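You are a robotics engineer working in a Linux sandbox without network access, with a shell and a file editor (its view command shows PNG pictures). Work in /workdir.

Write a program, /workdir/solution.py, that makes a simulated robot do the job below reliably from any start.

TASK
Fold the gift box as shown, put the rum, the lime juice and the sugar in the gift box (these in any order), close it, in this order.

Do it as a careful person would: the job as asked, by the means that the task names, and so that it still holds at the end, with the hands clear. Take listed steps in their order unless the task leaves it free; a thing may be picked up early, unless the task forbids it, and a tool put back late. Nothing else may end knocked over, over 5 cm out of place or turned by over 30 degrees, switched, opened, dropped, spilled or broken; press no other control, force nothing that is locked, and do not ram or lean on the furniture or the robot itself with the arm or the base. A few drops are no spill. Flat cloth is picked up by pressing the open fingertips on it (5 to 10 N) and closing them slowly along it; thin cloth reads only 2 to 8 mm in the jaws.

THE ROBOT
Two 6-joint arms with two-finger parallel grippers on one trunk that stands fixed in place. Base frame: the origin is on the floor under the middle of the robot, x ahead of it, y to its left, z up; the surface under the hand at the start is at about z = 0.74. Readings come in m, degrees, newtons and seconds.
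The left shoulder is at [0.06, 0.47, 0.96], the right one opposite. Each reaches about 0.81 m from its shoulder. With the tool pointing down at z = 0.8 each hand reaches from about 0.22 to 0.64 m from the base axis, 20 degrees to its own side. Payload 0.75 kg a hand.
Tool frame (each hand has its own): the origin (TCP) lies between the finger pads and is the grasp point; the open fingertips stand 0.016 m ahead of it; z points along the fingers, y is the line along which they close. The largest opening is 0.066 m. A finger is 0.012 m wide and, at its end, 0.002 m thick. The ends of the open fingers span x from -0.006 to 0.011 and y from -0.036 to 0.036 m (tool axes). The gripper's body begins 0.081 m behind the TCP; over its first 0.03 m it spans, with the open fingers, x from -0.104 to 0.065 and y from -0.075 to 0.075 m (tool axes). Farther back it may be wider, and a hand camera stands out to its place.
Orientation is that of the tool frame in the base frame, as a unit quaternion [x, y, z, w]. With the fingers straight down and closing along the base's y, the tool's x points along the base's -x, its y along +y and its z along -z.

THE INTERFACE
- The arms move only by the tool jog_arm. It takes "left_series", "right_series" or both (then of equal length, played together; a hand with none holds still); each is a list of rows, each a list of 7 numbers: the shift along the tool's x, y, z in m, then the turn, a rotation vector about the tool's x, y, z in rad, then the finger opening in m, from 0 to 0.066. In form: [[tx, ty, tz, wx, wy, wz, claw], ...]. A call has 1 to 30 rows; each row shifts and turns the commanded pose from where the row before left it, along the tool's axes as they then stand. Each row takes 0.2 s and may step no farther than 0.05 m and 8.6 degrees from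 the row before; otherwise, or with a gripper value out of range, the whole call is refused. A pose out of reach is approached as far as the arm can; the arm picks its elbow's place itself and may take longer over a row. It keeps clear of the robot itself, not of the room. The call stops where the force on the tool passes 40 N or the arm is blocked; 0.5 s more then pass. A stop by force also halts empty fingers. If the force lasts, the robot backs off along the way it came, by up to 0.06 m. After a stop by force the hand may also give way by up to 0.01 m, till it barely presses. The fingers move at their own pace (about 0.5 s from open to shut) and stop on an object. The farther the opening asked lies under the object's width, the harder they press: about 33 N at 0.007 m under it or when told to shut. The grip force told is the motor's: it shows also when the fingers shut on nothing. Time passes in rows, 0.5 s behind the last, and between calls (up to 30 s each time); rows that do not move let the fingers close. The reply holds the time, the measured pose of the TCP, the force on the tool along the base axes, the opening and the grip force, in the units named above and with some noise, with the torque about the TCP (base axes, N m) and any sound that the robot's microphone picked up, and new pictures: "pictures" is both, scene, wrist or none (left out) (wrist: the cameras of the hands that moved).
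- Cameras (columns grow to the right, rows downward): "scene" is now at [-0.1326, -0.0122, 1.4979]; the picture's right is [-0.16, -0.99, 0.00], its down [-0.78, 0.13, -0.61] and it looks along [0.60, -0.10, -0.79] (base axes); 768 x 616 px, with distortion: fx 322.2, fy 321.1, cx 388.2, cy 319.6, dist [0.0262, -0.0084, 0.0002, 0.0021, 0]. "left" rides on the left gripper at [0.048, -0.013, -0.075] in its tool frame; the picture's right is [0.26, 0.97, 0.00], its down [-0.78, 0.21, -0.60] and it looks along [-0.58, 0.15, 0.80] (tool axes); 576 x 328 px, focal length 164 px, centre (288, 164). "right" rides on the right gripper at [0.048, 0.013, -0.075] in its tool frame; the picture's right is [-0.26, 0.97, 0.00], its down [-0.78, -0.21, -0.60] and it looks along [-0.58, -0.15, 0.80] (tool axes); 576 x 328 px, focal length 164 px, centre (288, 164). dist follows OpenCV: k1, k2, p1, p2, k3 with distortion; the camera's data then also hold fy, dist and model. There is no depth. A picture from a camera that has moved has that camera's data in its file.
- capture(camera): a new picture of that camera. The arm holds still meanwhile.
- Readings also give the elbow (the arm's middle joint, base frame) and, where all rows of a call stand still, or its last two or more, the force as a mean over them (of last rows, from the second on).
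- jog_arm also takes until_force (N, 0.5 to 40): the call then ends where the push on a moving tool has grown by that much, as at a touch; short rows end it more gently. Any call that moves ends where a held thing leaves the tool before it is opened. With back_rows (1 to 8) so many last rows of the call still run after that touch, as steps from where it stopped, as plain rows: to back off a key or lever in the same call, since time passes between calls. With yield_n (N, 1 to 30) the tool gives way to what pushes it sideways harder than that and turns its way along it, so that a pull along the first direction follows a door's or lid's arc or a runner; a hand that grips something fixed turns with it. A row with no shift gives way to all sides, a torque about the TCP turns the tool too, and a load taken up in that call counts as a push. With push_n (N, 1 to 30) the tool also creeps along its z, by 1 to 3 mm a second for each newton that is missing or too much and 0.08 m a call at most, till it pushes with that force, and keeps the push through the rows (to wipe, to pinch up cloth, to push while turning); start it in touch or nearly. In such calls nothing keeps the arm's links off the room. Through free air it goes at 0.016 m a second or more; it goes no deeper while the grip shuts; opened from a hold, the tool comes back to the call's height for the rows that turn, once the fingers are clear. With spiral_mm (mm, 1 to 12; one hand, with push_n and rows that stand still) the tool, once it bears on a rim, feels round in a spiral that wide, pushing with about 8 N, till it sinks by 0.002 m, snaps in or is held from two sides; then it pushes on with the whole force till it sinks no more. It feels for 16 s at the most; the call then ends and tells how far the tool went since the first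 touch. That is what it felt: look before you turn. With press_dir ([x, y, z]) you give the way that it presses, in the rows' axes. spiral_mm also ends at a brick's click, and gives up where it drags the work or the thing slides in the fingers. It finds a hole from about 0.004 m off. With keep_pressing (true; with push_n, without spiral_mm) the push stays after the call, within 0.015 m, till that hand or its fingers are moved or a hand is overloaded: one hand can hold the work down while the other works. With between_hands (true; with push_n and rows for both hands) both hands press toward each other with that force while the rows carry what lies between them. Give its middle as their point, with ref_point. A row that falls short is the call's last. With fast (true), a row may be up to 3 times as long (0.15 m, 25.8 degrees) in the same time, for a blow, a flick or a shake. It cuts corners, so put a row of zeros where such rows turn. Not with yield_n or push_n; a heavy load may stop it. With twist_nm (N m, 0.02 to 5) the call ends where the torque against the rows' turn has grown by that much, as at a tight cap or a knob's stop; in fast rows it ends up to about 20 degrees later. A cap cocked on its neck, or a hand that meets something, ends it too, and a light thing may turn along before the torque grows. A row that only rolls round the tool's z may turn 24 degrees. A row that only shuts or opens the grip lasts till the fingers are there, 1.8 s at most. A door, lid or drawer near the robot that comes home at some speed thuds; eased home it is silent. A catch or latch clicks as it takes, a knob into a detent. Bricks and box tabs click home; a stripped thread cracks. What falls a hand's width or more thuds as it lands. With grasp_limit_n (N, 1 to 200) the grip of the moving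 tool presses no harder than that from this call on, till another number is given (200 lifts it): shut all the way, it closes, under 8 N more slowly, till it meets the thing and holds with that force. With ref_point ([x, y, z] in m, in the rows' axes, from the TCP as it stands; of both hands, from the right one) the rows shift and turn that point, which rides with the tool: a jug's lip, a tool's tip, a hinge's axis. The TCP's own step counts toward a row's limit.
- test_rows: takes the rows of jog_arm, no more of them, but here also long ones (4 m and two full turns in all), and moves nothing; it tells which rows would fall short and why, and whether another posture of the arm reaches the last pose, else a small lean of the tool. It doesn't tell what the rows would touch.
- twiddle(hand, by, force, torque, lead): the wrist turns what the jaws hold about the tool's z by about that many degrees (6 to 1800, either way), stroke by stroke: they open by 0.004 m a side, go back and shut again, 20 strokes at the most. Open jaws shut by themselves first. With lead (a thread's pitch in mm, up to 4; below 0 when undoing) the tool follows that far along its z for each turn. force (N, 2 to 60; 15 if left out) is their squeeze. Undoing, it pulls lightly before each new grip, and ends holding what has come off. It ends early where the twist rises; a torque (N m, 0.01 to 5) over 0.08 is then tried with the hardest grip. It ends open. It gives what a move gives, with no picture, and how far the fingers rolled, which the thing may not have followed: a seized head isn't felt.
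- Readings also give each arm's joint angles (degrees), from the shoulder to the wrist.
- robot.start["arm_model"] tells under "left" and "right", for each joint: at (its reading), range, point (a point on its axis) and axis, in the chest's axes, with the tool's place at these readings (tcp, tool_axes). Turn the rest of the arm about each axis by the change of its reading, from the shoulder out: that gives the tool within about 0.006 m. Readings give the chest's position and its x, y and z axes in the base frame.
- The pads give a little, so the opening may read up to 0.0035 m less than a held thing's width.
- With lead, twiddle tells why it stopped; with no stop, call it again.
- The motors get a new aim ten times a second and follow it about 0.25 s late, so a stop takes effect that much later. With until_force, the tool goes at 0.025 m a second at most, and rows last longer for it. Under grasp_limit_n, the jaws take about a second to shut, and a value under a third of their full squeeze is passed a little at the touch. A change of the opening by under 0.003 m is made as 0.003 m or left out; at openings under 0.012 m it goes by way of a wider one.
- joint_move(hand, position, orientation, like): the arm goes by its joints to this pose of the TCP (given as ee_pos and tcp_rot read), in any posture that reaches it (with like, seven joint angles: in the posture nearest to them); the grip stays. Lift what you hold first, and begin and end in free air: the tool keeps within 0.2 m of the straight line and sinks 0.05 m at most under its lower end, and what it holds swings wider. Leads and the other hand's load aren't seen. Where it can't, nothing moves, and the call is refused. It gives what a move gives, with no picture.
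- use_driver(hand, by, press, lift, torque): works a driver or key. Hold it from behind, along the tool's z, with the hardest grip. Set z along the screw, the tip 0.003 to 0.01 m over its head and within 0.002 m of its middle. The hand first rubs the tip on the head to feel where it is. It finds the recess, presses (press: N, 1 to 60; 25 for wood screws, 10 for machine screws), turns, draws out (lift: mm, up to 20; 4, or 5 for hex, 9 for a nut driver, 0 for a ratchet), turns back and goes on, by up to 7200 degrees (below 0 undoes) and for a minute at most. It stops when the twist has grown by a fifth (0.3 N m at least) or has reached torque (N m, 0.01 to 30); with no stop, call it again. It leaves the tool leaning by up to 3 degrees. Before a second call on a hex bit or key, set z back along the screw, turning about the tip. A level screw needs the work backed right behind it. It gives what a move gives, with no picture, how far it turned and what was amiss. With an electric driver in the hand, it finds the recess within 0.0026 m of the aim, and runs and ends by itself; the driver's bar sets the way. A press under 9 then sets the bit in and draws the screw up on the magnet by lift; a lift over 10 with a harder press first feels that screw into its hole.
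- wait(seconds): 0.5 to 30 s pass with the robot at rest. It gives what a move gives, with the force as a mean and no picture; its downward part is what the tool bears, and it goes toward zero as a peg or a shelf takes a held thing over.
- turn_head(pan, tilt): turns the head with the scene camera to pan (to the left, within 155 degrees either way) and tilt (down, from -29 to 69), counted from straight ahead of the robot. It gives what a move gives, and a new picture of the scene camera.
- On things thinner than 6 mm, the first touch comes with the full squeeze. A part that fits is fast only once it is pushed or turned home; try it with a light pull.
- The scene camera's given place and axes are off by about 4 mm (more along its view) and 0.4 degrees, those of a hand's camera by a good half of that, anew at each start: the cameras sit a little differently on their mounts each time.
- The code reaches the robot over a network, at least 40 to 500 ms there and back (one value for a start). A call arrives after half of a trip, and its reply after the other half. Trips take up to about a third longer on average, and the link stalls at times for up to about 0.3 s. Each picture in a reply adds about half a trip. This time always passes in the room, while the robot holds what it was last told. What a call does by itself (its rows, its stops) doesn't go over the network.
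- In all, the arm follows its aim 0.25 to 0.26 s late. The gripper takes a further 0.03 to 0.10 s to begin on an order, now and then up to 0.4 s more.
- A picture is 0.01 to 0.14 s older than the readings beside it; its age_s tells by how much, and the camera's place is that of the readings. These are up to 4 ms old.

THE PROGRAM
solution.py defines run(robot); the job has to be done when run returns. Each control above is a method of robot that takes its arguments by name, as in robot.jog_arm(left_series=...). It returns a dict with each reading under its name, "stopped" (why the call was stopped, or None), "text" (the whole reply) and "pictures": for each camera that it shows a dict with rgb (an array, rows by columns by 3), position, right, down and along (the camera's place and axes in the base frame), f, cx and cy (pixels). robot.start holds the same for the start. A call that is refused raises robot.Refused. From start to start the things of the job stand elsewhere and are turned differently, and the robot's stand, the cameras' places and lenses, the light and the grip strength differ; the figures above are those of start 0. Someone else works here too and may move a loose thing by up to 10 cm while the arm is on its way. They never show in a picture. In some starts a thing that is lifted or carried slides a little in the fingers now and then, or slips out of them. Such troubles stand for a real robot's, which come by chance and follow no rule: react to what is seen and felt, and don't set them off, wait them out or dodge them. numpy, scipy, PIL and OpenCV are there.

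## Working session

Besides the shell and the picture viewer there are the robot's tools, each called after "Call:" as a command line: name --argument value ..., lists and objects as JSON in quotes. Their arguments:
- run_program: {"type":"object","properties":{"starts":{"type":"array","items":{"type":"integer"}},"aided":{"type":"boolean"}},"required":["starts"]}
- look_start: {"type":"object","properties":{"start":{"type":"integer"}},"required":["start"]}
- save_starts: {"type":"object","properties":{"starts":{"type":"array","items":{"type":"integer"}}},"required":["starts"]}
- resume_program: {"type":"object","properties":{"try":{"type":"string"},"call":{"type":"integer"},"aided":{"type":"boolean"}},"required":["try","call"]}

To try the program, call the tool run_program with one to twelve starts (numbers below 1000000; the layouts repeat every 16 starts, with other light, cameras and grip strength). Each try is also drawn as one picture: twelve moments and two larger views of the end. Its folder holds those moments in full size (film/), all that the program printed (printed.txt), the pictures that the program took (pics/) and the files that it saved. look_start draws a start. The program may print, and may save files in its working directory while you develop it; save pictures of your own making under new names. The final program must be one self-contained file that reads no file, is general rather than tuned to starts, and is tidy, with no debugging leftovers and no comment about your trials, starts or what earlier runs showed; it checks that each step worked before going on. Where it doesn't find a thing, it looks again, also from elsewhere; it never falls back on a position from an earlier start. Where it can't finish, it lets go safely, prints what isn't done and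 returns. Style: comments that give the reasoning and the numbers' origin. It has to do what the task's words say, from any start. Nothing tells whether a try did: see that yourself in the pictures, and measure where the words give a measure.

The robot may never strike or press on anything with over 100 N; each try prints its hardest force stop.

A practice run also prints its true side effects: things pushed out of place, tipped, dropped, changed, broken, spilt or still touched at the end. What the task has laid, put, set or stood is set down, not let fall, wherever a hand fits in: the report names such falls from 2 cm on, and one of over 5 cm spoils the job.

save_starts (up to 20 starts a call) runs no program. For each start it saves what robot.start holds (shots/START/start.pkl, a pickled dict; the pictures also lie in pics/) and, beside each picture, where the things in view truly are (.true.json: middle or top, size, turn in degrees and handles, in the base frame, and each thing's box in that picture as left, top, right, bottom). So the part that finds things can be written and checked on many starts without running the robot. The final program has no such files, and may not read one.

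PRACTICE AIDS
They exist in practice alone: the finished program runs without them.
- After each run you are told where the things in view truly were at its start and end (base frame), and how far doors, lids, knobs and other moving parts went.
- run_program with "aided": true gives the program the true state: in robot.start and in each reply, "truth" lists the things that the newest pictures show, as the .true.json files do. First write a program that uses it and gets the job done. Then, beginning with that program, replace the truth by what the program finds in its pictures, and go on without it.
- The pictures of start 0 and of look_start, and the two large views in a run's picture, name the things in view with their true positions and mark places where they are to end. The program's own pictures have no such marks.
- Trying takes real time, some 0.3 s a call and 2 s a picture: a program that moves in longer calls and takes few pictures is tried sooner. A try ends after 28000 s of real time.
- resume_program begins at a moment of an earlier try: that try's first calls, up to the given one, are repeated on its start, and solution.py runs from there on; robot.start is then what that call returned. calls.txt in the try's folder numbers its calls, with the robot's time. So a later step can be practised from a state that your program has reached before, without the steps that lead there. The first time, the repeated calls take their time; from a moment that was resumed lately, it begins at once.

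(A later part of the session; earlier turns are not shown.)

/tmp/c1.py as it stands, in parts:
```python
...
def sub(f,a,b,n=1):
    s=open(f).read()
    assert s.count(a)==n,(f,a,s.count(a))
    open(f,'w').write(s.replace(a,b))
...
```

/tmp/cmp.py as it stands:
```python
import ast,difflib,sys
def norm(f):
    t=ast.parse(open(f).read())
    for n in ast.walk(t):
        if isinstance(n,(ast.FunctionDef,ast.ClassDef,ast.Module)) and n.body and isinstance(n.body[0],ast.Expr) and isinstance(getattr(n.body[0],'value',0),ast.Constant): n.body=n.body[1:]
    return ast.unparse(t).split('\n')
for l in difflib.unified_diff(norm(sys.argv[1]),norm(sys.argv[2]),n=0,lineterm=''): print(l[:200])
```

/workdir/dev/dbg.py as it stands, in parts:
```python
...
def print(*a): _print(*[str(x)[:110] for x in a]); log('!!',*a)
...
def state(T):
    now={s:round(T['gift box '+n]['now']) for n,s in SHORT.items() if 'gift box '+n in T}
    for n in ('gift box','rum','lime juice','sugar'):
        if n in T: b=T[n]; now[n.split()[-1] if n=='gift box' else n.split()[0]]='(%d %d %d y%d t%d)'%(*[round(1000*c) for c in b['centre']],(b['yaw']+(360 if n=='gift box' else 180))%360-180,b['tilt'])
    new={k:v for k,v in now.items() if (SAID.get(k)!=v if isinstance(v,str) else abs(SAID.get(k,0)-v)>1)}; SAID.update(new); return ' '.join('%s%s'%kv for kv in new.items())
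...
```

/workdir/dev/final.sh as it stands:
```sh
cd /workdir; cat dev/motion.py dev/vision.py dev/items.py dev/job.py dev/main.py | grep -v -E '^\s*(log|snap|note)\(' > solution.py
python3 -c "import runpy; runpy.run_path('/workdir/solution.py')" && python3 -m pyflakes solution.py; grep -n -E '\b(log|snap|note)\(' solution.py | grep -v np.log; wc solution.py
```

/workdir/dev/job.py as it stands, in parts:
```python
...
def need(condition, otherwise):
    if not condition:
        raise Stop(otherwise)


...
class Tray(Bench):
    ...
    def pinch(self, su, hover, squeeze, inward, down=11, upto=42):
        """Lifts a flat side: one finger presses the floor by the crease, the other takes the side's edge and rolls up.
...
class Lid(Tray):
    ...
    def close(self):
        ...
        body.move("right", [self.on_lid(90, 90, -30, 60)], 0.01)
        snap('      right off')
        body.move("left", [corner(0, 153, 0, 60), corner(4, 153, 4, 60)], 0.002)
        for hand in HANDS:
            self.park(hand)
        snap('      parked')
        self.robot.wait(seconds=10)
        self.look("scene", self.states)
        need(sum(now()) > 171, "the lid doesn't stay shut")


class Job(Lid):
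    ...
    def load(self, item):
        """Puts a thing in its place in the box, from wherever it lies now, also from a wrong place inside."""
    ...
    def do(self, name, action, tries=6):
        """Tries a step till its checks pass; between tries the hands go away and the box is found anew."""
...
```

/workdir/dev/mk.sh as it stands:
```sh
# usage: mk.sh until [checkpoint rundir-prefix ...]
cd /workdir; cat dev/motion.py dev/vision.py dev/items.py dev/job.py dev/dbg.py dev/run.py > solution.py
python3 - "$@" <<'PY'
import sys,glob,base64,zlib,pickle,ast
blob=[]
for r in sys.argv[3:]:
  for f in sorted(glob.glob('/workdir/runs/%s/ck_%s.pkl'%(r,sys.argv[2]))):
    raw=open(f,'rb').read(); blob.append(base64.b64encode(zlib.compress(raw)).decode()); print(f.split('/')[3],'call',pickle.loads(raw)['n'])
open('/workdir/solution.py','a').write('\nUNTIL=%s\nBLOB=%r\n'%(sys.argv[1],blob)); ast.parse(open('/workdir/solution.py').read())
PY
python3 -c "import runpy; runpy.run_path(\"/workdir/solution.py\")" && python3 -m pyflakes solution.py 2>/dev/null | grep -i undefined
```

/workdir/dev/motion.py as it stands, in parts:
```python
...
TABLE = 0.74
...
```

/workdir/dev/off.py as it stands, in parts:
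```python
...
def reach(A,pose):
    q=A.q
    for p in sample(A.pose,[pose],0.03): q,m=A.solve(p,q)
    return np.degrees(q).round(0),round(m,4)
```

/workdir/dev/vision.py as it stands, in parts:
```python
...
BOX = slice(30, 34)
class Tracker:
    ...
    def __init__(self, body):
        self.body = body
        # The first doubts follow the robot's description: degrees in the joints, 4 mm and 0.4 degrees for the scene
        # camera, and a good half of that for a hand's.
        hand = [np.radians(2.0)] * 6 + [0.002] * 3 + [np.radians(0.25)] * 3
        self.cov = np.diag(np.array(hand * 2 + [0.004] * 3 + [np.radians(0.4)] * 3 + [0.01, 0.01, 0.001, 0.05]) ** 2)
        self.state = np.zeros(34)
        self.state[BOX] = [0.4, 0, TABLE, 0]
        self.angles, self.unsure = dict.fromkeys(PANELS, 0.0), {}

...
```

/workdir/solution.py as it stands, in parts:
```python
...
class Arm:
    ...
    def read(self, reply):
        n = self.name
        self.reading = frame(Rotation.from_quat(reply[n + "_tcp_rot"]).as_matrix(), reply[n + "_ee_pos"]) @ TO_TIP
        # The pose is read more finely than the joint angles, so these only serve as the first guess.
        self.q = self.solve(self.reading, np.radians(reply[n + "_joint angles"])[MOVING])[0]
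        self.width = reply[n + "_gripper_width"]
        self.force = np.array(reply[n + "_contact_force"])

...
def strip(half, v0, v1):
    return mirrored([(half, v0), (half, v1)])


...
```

View /tmp/a.png

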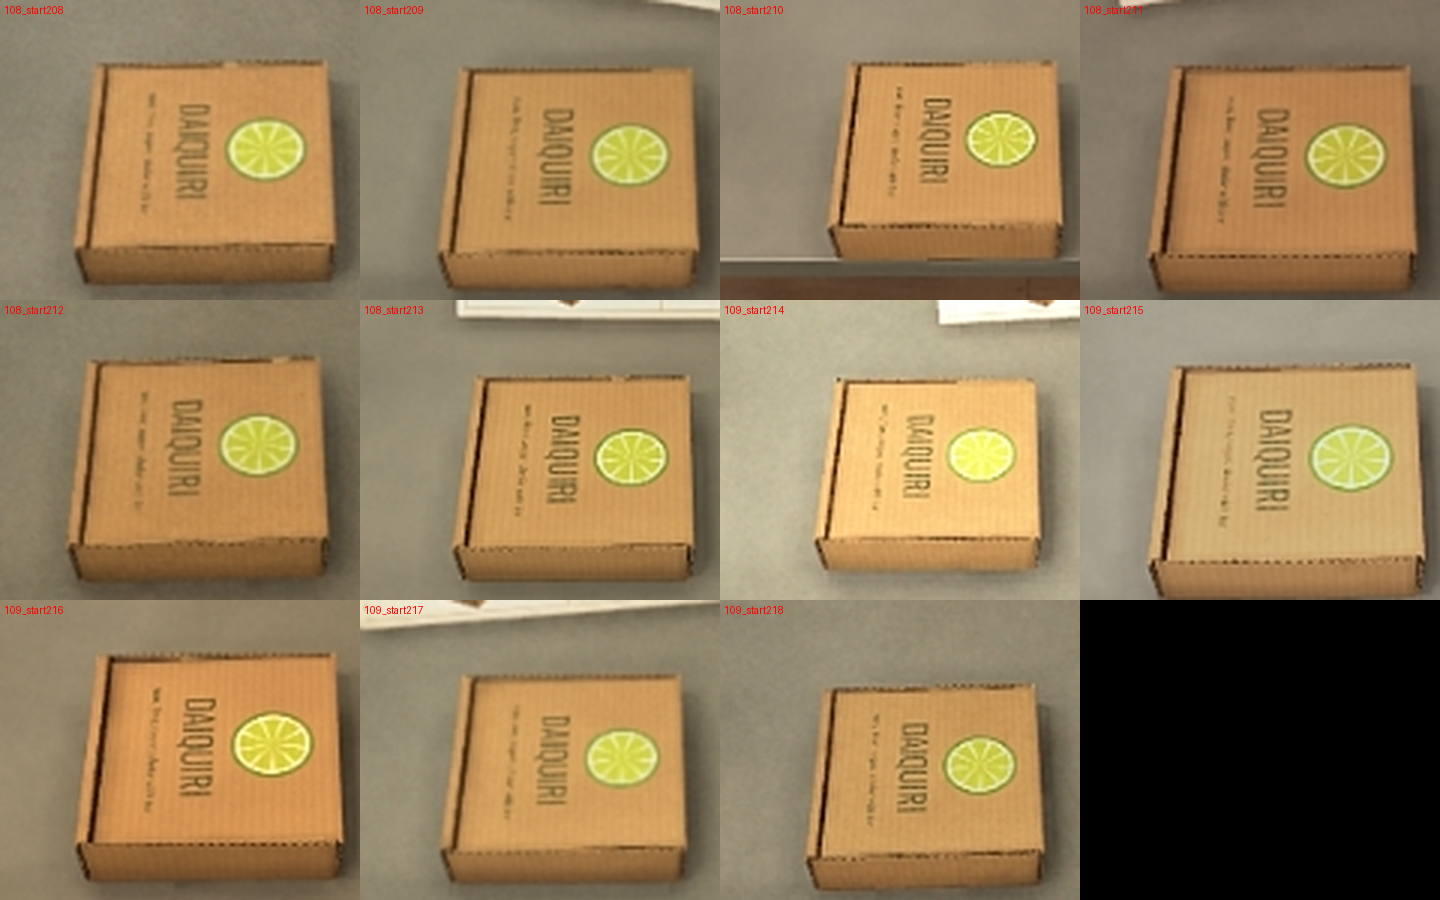

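View /tmp/b.png

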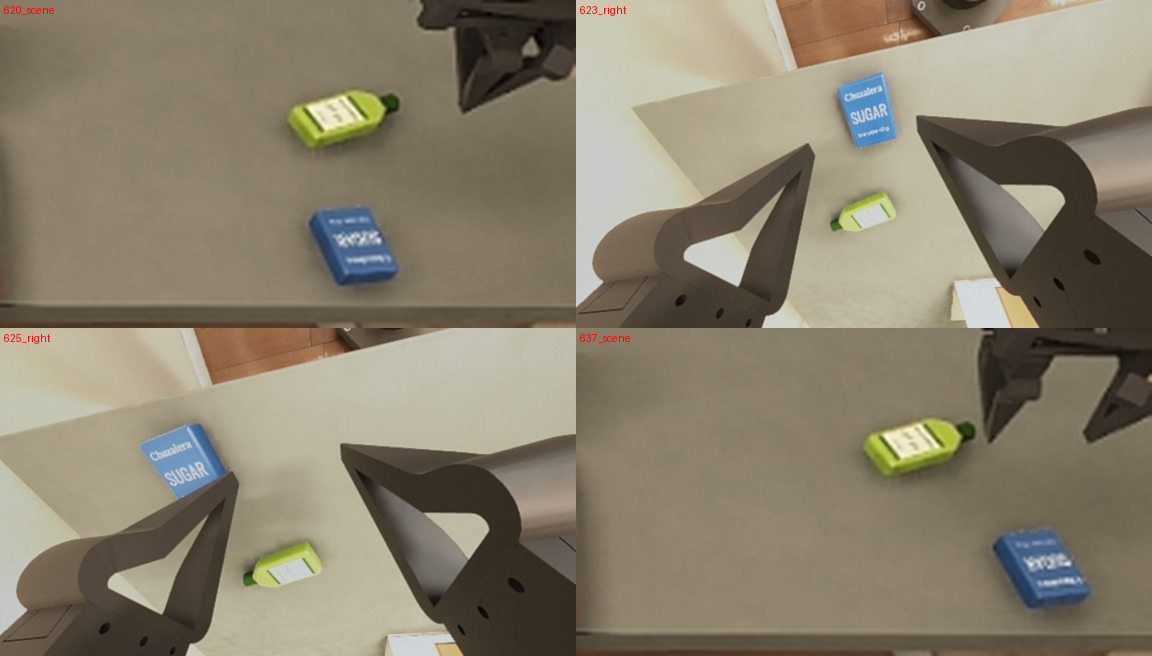

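```bash
cd /workdir; python3 - <<'E'
import re
L=open('solution.py').read().split('\n')
indoc=False
for i,l in enumerate(L):
    s=l.strip()
    q=s.count('"""')
    if indoc or q or s.startswith('#') or '  # ' in l:
        if i>690:
            if q and not indoc and L[i-1].strip().startswith(('def','class')): print('>>',L[i-1].strip()[:50])
            if s: print('   ',s)
            if s.startswith('#') and not L[i+1].strip().startswith('#'): print('        ->',L[i+1].strip()[:60])
    if q==1: indoc=not indoc
E
```

```text
>> def table_edge(view, camera):
    """x of the table's near edge: the last line, coming from the robot, that mostly lacks the table's colour."""
    # ------------------------------------------------------------------------------------------------- Finding the things
        -> 
>> class Item:
    """A thing that lies flat. Its axes: x across, y along it toward the cap; all sizes in mm.
    parts are the convex outlines of its body, marks those of the printing on its top. feature maps colours to about 1
    on the bare body and 0 on the table. scores are the least match that confirms the thing where it is expected, and
    the one that finds it anywhere. place is where it goes in the box: u, v and its turn."""
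>> def templates(self, yaw, slant, cell):
    """(Expected feature, where it counts) for the outline and for the marks, in the plane of the top, where
    the foot shows shifted by slant (m)."""
>> def match(self, view, camera, middle, reach, cell,
    """Correlates the plan view round a place with the thing's looks: a score for each turn and cell, and the cells."""
    # The robot's parts are dark and wider than a label's stripe.
        -> dark = (rgb.max(2) < 0.45 * usual.max()) & (np.ptp(rgb, axis
>> def likeness(looks, counts):
    """Normalised correlation over the cells in sight; the floors under both spreads keep grain from scoring."""
>> def refine(self, view, camera, pose):
    """Best score and pose near this one, or near this one turned end for end."""
>> def find(self, view, camera, middle, reach, floor=
    """Best score and pose within reach (x, y) of a place."""
    # Each colour is judged against the usual one round about, which takes out the light and the camera's colour cast.
        -> def whiteness(rgb, usual):
    # Sizes and printing as measured. The places keep 10 mm and more from the sides and the front wall, where the lid's wings
    # and flap come down, and leave room for a finger on both sides of each thing.
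        -> RUM = Item("rum", (52, 125, 22), [mirrored([(26, -62.5), (26
    # ------------------------------------------------------------------------------------------------------------ The job
    # The places below come from the blank's measures in blank_panels: the sides' creases lie at u = +-91.5, those of the
    # front and back walls at v = +-96.7, all walls are 53 high, and the lid is 183 long and reaches to u = +-87.2.
    # Gripped, one board reads 2 to 4 mm and the double front wall 8 to 9.5 mm. A crease takes about 0.1 N m, that is 2 to 5 N
    # at a fingertip, while the loose box slides under 2 to 3 N: so one hand holds it whenever the other folds.
        -> 
    OWN = {"left": 1, "right": -1}  # the sign of y on each hand's own side
    SIDE = {1: "far", -1: "near"}  # su, the sign of u, tells the two sides apart; sv tells front from back
>> def spot(x, y, yaw=0.0):
    """A pose on the table."""
>> def tool(lean_u, lean_v, az):
    """Orientation with the wrist leaning by these degrees toward +u and +v; the fingers close toward azimuth az."""
>> def astride(out, side, roll, lean):
    """Orientation that closes across a crease: finger `side` is the outer one, the wrist is rolled outward by
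    `roll` and leans along the crease (toward UP x out) by `lean` degrees."""
>> def heel(rot):
    """From the middle of a fingertip to its lower corner (mm); the tip spans -6 to 11 mm along the tool's x."""
>> def radial(out, degrees, r, off=0.0):
    """The point r along a panel that is folded up by this angle, and off its middle plane on the outer side."""
>> class Bench:
    """What all steps share: places in the box's axes, looking, parking, and moving the box."""
    # states are the ways in which the creases may stand if the step at hand is broken off.
        -> self.edge, self.attempt, self.states = 0.25, 0, [{}]
>> def at(self, place, rot):
    """Pose for a place (mm) and an orientation in the box's axes."""
>> def on(self, panel, place, rot, angles):
    """Pose that rides on a panel, given in the flat blank's coordinates (mm), for these changed angles."""
>> def force(self, force):
    """A force or a shift in the box's axes, in those of the base."""
>> def holds(self, hand, least, most):
    """Whether the fingers have stopped between these openings (mm)."""
>> def rise(self, hand, height):
    """Lifts the hand straight up, till it is at least this high over the table."""
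>> def over(self, hand, pose, opening, height=85):
    """Brings the hand over a pose, above the walls."""
>> def park(self, hand, x=0.33, y=0.42):
    """Takes the hand aside, where it hides nothing of the box from the scene camera."""
>> def withdraw(self):
    """Lets go and takes both hands away, each first backward along its fingers; the one that holds the box goes last."""
>> def settle(self, hand, pose, within=0.0012):
    """Corrects for where the joints' friction left the hand."""
>> def look(self, camera, options=({},)):
    """Measures the box anew with this camera, or failing that with the scene camera."""
>> def locate(self):
    """Finds the box anew, from other places of the hands and the head if need be."""
>> def calibrate(self):
    """Shows the blank to each hand's camera in six postures, which tells the joints' zero errors."""
    # Places (mm), leans and turns that set every joint differently; they are gone through again if need be.
        -> for i, (x, y, z, lean_u, lean_v, az) in enumerate(2 * (
>> def hold(self, hand, u, v, lean_u=-10, lean_v=30, 
    """Pins the board down with the shut fingers; the wrist leans away from the other hand."""
>> def slide(self, goal, force=6):
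    """Drags the blank to the goal pose with a fingertip of each hand."""
    # The fingertips slip a little, so the drag is repeated, and each time a larger miss (mm) will do.
        -> for within in (8, 8, 10, 12, 15, 20):
    # One finger on the front wall (or the floor, once that wall is up) and one on the lid, both near x = 0.38,
    # where the arms reach best.
        -> flat = self.eye.angles["front wall"] < 20
>> def take_front(self):
    """The left hand grips the double front wall."""
>> def carry(self, goal):
    """Drags the box by its front wall, and keeps hold of it."""
>> def work_place(self, x=0.362, inside=0.09, y=0.07)
    """Where the box lies for the work: at x, but with its middle this far inside the table's edge.
    There both hands reach all of the blank, and it stays clear of the card that stands behind it."""
>> def first_place(self):
    """The near side is folded farther out, where its ear lies on the table and the hand clears the robot's plate."""
>> class Tray(Bench):
    """Folds the sides, the ears and the front wall."""
>> def pinch(self, su, hover, squeeze, inward, down=1
    """Lifts a flat side: one finger presses the floor by the crease, the other takes the side's edge and rolls up.
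    No finger gets under board that lies flat, but the jaws just span the side's 53 mm. The outer fingertip hovers
    this far (mm) over the table while the jaws squeeze and the hand pushes inward (N). Tells whether the grip held."""
    # Places are those of the outer fingertip.
        -> pose = lambda place, tilt: self.at(place - side * opening / 
    # The cameras can't give heights to a tenth of a millimetre, so the board and the table are felt in turn.
        -> self.settle(hand, pose(edge + 1 * out + 10 * UP, 0))
    # The roll at which the inner fingertip bears on the board and the outer one meets its 3 mm edge.
        -> level, trim = np.degrees(np.arcsin((board - table - hover) /
>> def sweep(self, su, start=17, upto=168):
    """Folds a side over, from the angle that the pinch leaves, with the inner face of the outer finger.
    From 168 degrees the side springs back to upright. Tells whether it was under the finger."""
>> def pose(angle, start, shift=np.zeros(3)):
    """The fingertip reaches past the side's edge: at first as far as the table allows, later by 11 mm."""
    # The board resists more toward the end, and the soft arm lags by that: push on till the finger is there.
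        -> lag = lambda: 1000 * (self.arms[hand].pose - pose(angles[-1]
    # With nothing to push against, the finger would have sunk below its path.
        -> return first > -1.5
>> def fold_side(self, su):
    """The right hand pins the floor while the left lifts a side and folds it over."""
    # Too light a pinch slips off the edge and too hard a one jams, and the grip's strength isn't known: so hover,
    # squeeze and push vary. After a failure the side may be lifted already, and the sweep comes first.
        -> for recipe in [None] * bool(self.attempt) + [(0.2, 9, 5), (0
>> def tuck_ear(self, su, sv):
    """Takes an ear of a standing side by its faces, 36 mm from its crease, and swings it inward to 145 degrees."""
    # Upright, the right wrist would be at the end of its reach at the far ear.
        -> lean = (-5, -6) if su > 0 > sv else (0, 0)
    # A light grip lets the ear slide in the pads where the hand's arc isn't quite its own.
        -> body.grip(hand, 0, 6, grasp_limit_n=6)
>> def pinch_ear(self, su):
    """Squeezes a tucked front ear toward its side, so that it comes to rest behind the front wall's crease."""
    # The outer finger stands this far outside the side's middle, and the fingers' rear edge is at v.
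        -> pose = lambda outside, v, opening: self.at([su * (91.5 + out
>> def tuck_ears(self, sv):
    """One hand pins the far end of the blank while the other tucks both ears of its own end."""
>> def front_pose(self, v, z, roll, opening=0.0, lean
    """The inner fingertip of the left hand is at (v, z)."""
>> def take_near_side(self):
    """The right hand grips the near side and sets it upright; gives the pose of that grip."""
>> def lift_front(self):
    """Raises the straight front wall by its end, 111 mm from the crease; gives the way on for the left hand."""
    # Lifted by its side, the blank lets a fingertip under the wall's end.
        -> body.move("left", [pose(222, 4, 42)], 0.008)
>> def catch_front(self):
    """Comes down astride a front wall that has sprung half open; gives the way on for the left hand."""
>> def fold_front(self):
    """Raises the front wall and rolls its inner half over the ears, till both tabs click into the floor.
    The outer finger keeps the wall upright while the inner one leads the inner wall down and back."""
    # Stations of front_pose along the arc of the inner wall's end.
        -> for place in (*way, (58, 47, 18, 46), (62, 35, 10, 38, 7), (
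    # The tabs scrape over the floor and jam there, unless the inner finger lifts the wall a little as it pushes.
        -> for _ in range(3):
>> def press_ridge(self):
    """While the left hand holds the tabs over their slots, a right fingertip presses them home."""
    # The force read holds up to 15 N of friction besides, so more would come near the stop at 40 N.
        -> for force in (9, 12, 14):
    # Two tabs may snap in with one sound, so in the end one click has to do.
        -> need(body.clicks >= (2 if self.attempt < 2 else 1), "the tab
>> def flatten_ear(self, su):
    """Pushes a back ear on till it lies against its side, so that it no longer springs out against the back wall."""
>> class Lid(Tray):
    """Folds the wings, the flap and the back wall, and closes the box."""
>> def tipped(self, degrees):
    """Change of the box's pose when it is tipped forward about its front edge."""
>> def behind(self, tip, roll=45):
    """The shut right fingertips are at this place, with the wrist leaning back."""
>> def raise_back_wall(self):
    """The left hand tips the box so that the right fingertips get under the back wall, and lowers it as they push.
    The ears stop the wall at 92 degrees. Held there, the crease takes a set, and the wall comes to rest at 35 to 50."""
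>> def look_at_lid(self, options=({},)):
    """The right camera measures the box and the slope of the lid, which any touch changes."""
>> def slope_lid(self):
    """A wing or the flap can only be gripped while the lid stands off the table."""
>> def fold_wing(self, su):
    """Takes a wing from behind by its faces and turns it up to 140 degrees, from where it springs back to 74."""
>> def fold_flap(self):
    """Takes the flap by its faces, lays the lid down while turning it up, and folds it on to 142 degrees."""
    # The outer finger stays on the flap while the inner one lifts away.
        -> rot = astride(-V, -1, 3, 0)
>> def crease_wing(self, su):
    """Folds a standing wing nearly flat: one fingertip pins the lid to the table, the other rolls the wing over.
    A wing goes into the box only if it stands at 88 degrees or more, and that takes a bend to 166."""
>> def jaws(angle):
    """Roll and opening that put the outer fingertip on the wing's back, 26 mm from the crease."""
    # A wing that stands lower would come under the outer finger.
        -> if self.eye.angles[wing] < 55:
>> def crease_lid(self):
    """The left hand tips the box to let the right fingers under the lid's end, then pins the back wall while they lift.
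    With this crease set, the open lid stands steeply, clear of the card behind, and tips forward when pushed."""
>> def on_lid(self, wall, lid, reach=10, off=0.0):
    """The shut right fingertips stand on the lid's outer face, this far from its crease."""
>> def lid_push(self, stations):
    """The right hand's path through stations: angles of back wall and lid, push forward and down (N)."""
>> def close(self):
    """The right fingertips push the back wall upright and the lid forward; the left hand steers the flap in.
    The wings pass the back ears only while the back wall stands at 84 degrees or more."""
    # Back wall and lid make 180 degrees when the box is shut; 9 less are within what the camera can tell.
        -> if sum(now()) > 171:
>> def corner(gape, reach, roll, opening):
    """The left hand's inner fingertip lies this far from the hinge of a lid that gapes by this angle."""
    # The left fingers first back the front wall, so that the push from behind doesn't shove the box away.
        -> body.swing("left", corner(9, 228, 45, 0), 0)
    # Stations: the left hand's corner(), its push back and down (N), the right hand's lid_push(), and the rows. The jaws
    # span the lid's front corner and squeeze the flap till it passes behind the front wall; then both hands press home.
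        -> last = (52, 162, 38, 66)
>> class Job(Lid):
    """Handles the things, and runs the steps."""
>> def survey(self, item):
    """Finds a thing with the scene camera, with the hands moved out of the way if need be."""
>> def in_reach(self, hand, *poses):
    """Whether the arm takes these poses with its elbow and wrist well bent and some roll to spare."""
>> def grip_on(item, roll, lean, az):
    """The fingers' pose in the thing's axes: by its heavy part, 12 mm down its sides."""
>> def pick(self, hand, item, grip, opening=66):
    """Grips a thing; gives the fingers' pose in its axes.
    Someone may have moved it by up to 10 cm, so the hand's camera finds it again from two heights."""
    # 22 N are many times the things' weight, and spare the sugar's carton.
        -> body.grip(hand, 0, 6, grasp_limit_n=22)
>> def convey(self, hand, goal):
    """Along a straight line, turning about the upright the way round that the wrist allows."""
>> def set_down(self, hand, item, pose):
    """Lowers the thing till it bears, and opens by just 7 mm, which keeps the fingers off walls and neighbours."""
>> def put_back(self):
    """A thing that is still in the fingers after a failure goes back to where it was taken from."""
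>> def in_the_way(self, item, pose):
    """Whether the blank or the hands would meet a thing that lies here while the box is folded."""
    # The stretch of table that the blank (0.59 m long) and the hands at its ends take up at the work places.
        -> if ((corners[:, 0] < 0.575) & (corners[:, 1] > -0.41) & (cor
    # The blank's outline with 15 mm to spare, on its way there.
        -> for s in np.linspace(0, 1, 6):
>> def shift(self, item):
    """Lays a thing on a free spot at the side, well in reach."""
    # Farther apart than the longest thing is long, no two can touch.
        -> free = lambda goal: all(np.linalg.norm(goal[:2, 3] - other) 
>> def clear_table(self):
    """Moves aside what would be in the way of the folding."""
>> def turn_box(self):
    """Turns the open box to face the robot, so that both hands can come in low over its sides."""
>> def load(self, item):
    """Puts a thing in its place in the box, from wherever it lies now, also from a wrong place inside."""
    # A bottle can be gripped either way round; the sugar is alike at both ends, so it may be laid either way.
        -> turns = ((0, 0), (180, 0)) if item.marks else ((0, 0), (0, 1
    # A thing may slip from the fingers, so it is carried 3 cm over the table and lifted only for the 53 mm wall.
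        -> if inside:
    # The wings and the flap come down within 5 mm of the walls; the open back wall leans out and will push a thing in.
        -> need(np.abs(u).max() < 85 and v.max() < 85 and v.min() > -10
>> def steps(self):
    """The job, in order. Creasing the wings and the lid lays the back wall flat, so it is raised once more."""
>> def retreat(self):
    """After a failure: sets down what is carried, lets go, and takes the hands away."""
>> def do(self, name, action, tries=6):
    """Tries a step till its checks pass; between tries the hands go away and the box is found anew."""
    # A picture with nothing usable in it can also end in one of the numerical errors.
        -> except (Stop, self.robot.Refused, ValueError, IndexError, cv
```

```bash
cd /workdir; python3 - <<'E'
import pickle,glob
for f in sorted(glob.glob('runs/10[3-7]_*/ck_23.pkl')):
    d=pickle.load(open(f,'rb')); a=d['eye']['angles']; T=d['T']
    print(f, 'est %.1f+%.1f=%.1f'%(a['back wall'],a['lid'],a['back wall']+a['lid']), 'true %.1f+%.1f'%(T['gift box back wall']['now'],T['gift box lid']['now']))
E
grep -n "edge" dev/dry.py | head
```

```text
runs/105_start48/ck_23.pkl est 85.8+94.3=180.1 true 87.9+93.3
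runs/106_start100/ck_23.pkl est 85.7+91.3=177.0 true 88.7+93.4
runs/106_start13/ck_23.pkl est 86.9+91.3=178.2 true 88.7+93.4
runs/106_start2/ck_23.pkl est 86.5+93.3=179.8 true 88.1+93.2
runs/106_start9/ck_23.pkl est 88.0+91.1=179.0 true 89.3+92.7
runs/107_start112/ck_23.pkl est 86.3+93.4=179.7 true 88.2+93.9
runs/107_start113/ck_23.pkl est 86.9+92.5=179.4 true 88.6+93.5
runs/107_start115/ck_23.pkl est 86.5+91.6=178.1 true 89.4+92.7
runs/107_start116/ck_23.pkl est 87.4+91.6=179.1 true 88.7+93.4
runs/107_start117/ck_23.pkl est 86.1+91.6=177.7 true 89.1+92.5
runs/107_start118/ck_23.pkl est 87.4+91.7=179.0 true 88.7+91.8
9:    if 'edge slipped' not in m: _need(c,m)
23:def dry(i=9,edge=None):
25:    j.edge=edge or (0.296 if i==2 else 0.23); j.things={it:spot(*T[it.name]['centre'][:2],T[it.name]['yaw']) for it in ITEMS}; j.shifts=[]
```

```bash
cd /workdir; cat > /tmp/c5.py <<'E'
exec(open('/tmp/c1.py').read())
sub(J,"Upright, the right wrist would be at the end of its reach at the far ear.","At the far back ear the wrist leans a little toward its own shoulder, which eases the reach.")
sub(J,"""Too light a pinch slips off the edge and too hard a one jams, and the grip's strength isn't known: so hover,
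        # squeeze and push vary. After a failure the side may be lifted already, and the sweep comes first.""",
"""Whether the edge stays in the jaws turns on tenths of a millimetre and on the grip's strength, so hover, squeeze
        # and push vary from pinch to pinch. After a failure the side may be lifted already, and the sweep comes first.""")
sub(J,"A wing that stands lower would come under the outer finger.","A wing that has been pressed down again is first folded anew.")
sub(J,"""        # Back wall and lid make 180 degrees when the box is shut; 9 less are within what the camera can tell.
        if sum(now()) > 171:
""","""        # Back wall and lid make 180 degrees when the box is shut, and 166 when the flap rests on the front wall.
        shut = lambda: sum(now()) > 173
        if shut():
""")
sub(J,'need(sum(now()) > 171, "the lid doesn\'t stay shut")','need(shut(), "the lid doesn\'t stay shut")')
sub(J,"The ears stop the wall at 92 degrees. Held there, the crease takes a set, and the wall comes to rest at 35 to 50.","The ears stop the wall when upright. Held there, its crease takes a set, and it comes to rest at 35 to 50 degrees.")
sub(J,"Two tabs may snap in with one sound, so in the end one click has to do.","A click that falls between two moves isn't counted, so in the end one has to do.")
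sub(J,"""        # states are the ways in which the creases may stand if the step at hand is broken off.
        self.edge, self.attempt, self.states = 0.25, 0, [{}]""","""        # edge is the table's, once seen; states are the ways the creases may stand if the step at hand is broken off.
        self.edge, self.attempt, self.states = None, 0, [{}]""")
sub(Vi,"        self.state[BOX] = [0.4, 0, TABLE, 0]\n","        self.state[BOX] = [0, 0, TABLE, 0]\n")
E
python3 /tmp/c5.py; sed -n '/def search/,/return self.look/p' dev/vision.py
```

```text
    def search(self, yaws, options=({},)):
        """Finds the box anywhere on the table in a scene picture, trying these turns (degrees)."""
        view = self.capture("scene")
        camera = self.camera("scene", view, self.state)
        # The template reaches 110 cells (0.44 m) each way, more than the lid's end; it wants board inside and none round it.
        brown, best, half = board_map(view, camera), (-np.inf,), 110
        for yaw, option in product(yaws, options):
            pose = frame(turn([0, 0, np.radians(yaw)]), self.box[:3, 3])
            mask = covered(folded(pose, self.angles | option), camera, pose[:2, 3] - half * CELL, (2 * half + 1,) * 2)
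            score = cv2.filter2D(brown, -1, 2.0 * mask - cv2.dilate(mask, np.ones((13, 13))), borderType=cv2.BORDER_CONSTANT)
            cell = np.unravel_index(score.argmax(), score.shape)
            if score[cell] > best[0]:
                best = score[cell], frame(pose[:3, :3], [*GRID[cell], TABLE])
        self.place(best[1])
        self.loosen(0.01, 0.05)
        return self.look("scene", view, 4, options)
```

```bash
cd /workdir; python3 - <<'E'
exec(open('/tmp/c1.py').read())
sub(Vi,"        self.state[BOX] = [0, 0, TABLE, 0]\n","        self.state[BOX] = [0.4, 0, TABLE, 0]  # only gives the first search's template its perspective\n")
E
sh dev/mk.sh 22; python3 dev/dry.py 9 2>&1 | tail -2; sh dev/final.sh 2>&1 | tail -1; python3 /tmp/cmp.py dev/final_v108.py solution.py; cp solution.py dev/final_v110.py; awk 'length>125' solution.py | wc -l; grep -n -i -E "start[s ]|trial|\brun[s ]|earlier|debug|open\(|import " solution.py | cut -c1-150; sed -n 1,30p solution.py; tail -50 solution.py
```

```text
close the box              hands 79 table 41 plate 17 -card -427 straight 66 J5 31 limit 20[take_front:211/carry:217] lid -10[close:798] 
['s', 'r']
  1877  13030 100436 solution.py
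--- 
+++ 
@@ -684 +684 @@
-        self.edge, self.attempt, self.states = (0.25, 0, [{}])
+        self.edge, self.attempt, self.states = (None, 0, [{}])
@@ -1246 +1246,2 @@
-        if sum(now()) > 171:
+        shut = lambda: sum(now()) > 173
+        if shut():
@@ -1288 +1289 @@
-        need(sum(now()) > 171, "the lid doesn't stay shut")
+        need(shut(), "the lid doesn't stay shut")
0
9:of the hand in degrees, forces in N. The box's axes start under the middle of its floor: v points to the front wall
12:import re
13:from functools import partial
14:from itertools import product
16:import numpy as np
17:import cv2
18:from scipy.spatial.transform import Rotation
216:        start = end
285:        """Through free air by the joints, which can't run into the wrist's singular pose or a joint's end."""
295:        self.play(hand, arm.lead([start + s * (end - start) for s in ease], np.zeros((n, 3))))
784:        for start in yaw_of(pose) + np.array([0, np.pi]):
1196:        stand, start = self.eye.angles[wall], self.eye.angles[ear]
1261:        start = self.eye.angles["front wall"]
1262:        if start < 20:
1269:        angles = np.arange(max(10, start - 25), 91, 2.5)
1378:        held, start = self.arms["left"].aim, max(self.eye.angles["back wall"] - 8, 0)
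1427:        start = self.eye.angles[wing]
1526:        held, start = self.arms["left"].aim, self.eye.angles["lid"] - 3
1531:        body.move("right", [first(), self.tipped(8) @ under(start), under(start + 20)], 0.01)
1535:        body.move("right", [under(a) for a in np.linspace(start + 20, 72, 22)])
1621:    """Handles the things, and runs the steps."""
"""Folds the gift box from its flat blank, puts the rum, the lime juice and the sugar in, and closes it.

The folds go as the card on the table shows them: the sides, their ears, the front wall (rolled over the front ears till
its two tabs click into the floor), the back wall, and then the lid's wings and flap. This board springs back by about
65 degrees, so a crease is bent that much past the angle at which it has to stay.

The file has four parts: moving the arms, tracking the box, finding the things, and the steps of the job.
Poses are 4 x 4 matrices in m, in the base frame. Places on the box or on a thing are in mm, angles of creases and leans
of the hand in degrees, forces in N. The box's axes start under the middle of its floor: v points to the front wall
(the robot's left, during the folding), u across it (away from the robot), and z up.
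"""
import re
from functools import partial
from itertools import product

import numpy as np
import cv2
from scipy.spatial.transform import Rotation

# ---------------------------------------------------------------------------------------------------- Moving the arms

HANDS = ("left", "right")
# From the robot's description: the table's height, how far the fingertips stand ahead of the TCP, the widest opening.
TABLE = 0.74
TIP = 0.016
OPEN = 0.066


def turn(vec):
    """Rotation matrix of a rotation vector."""
        return [("find the blank", self.locate),
                ("calibrate the hands", self.calibrate),
                ("clear the table", self.clear_table),
                *((f"fold the {SIDE[su]} side", partial(self.fold_side, su)) for su in (-1, 1)),
                ("tuck the front ears", partial(self.tuck_ears, 1)),
                ("tuck the back ears", partial(self.tuck_ears, -1)),
                ("fold the front wall", self.fold_front),
                *((f"crease the {SIDE[su]} back ear", partial(self.flatten_ear, su)) for su in SIDE),
                ("raise the back wall", self.raise_back_wall),
                *((f"fold the {SIDE[su]} wing", partial(self.fold_wing, su)) for su in SIDE),
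                ("fold the flap", self.fold_flap),
                *((f"crease the {SIDE[su]} wing", partial(self.crease_wing, su)) for su in SIDE),
                ("crease the lid", self.crease_lid),
                ("raise the back wall again", self.raise_back_wall),
                ("turn the box", self.turn_box),
                *((f"put in the {item.name}", partial(self.load, item)) for item in ITEMS),
                ("close the box", self.close)]

    def retreat(self):
        """After a failure: sets down what is carried, lets go, and takes the hands away."""
        try:
            self.put_back()
        except (Stop, self.robot.Refused) as stop:
            print("putting back:", stop)
        self.withdraw()

    def do(self, name, action, tries=6):
        """Tries a step till its checks pass; between tries the hands go away and the box is found anew."""
        self.states = [{}]
        for self.attempt in range(tries):
            try:
                if self.attempt:
                    self.locate()
                action()
                return True
            # A picture with nothing usable in it can also end in one of the numerical errors.
            except (Stop, self.robot.Refused, ValueError, IndexError, cv2.error) as stop:
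                print(f"{name}: {stop}")
                self.retreat()
        return False


def run(robot):
    job = Job(robot)
    steps = job.steps()
    for i, (name, action) in enumerate(steps):
        if not job.do(name, action):
            print("Not done:", ", ".join(name for name, _ in steps[i:]))
            return
    print("The box is folded, filled and closed.")
```

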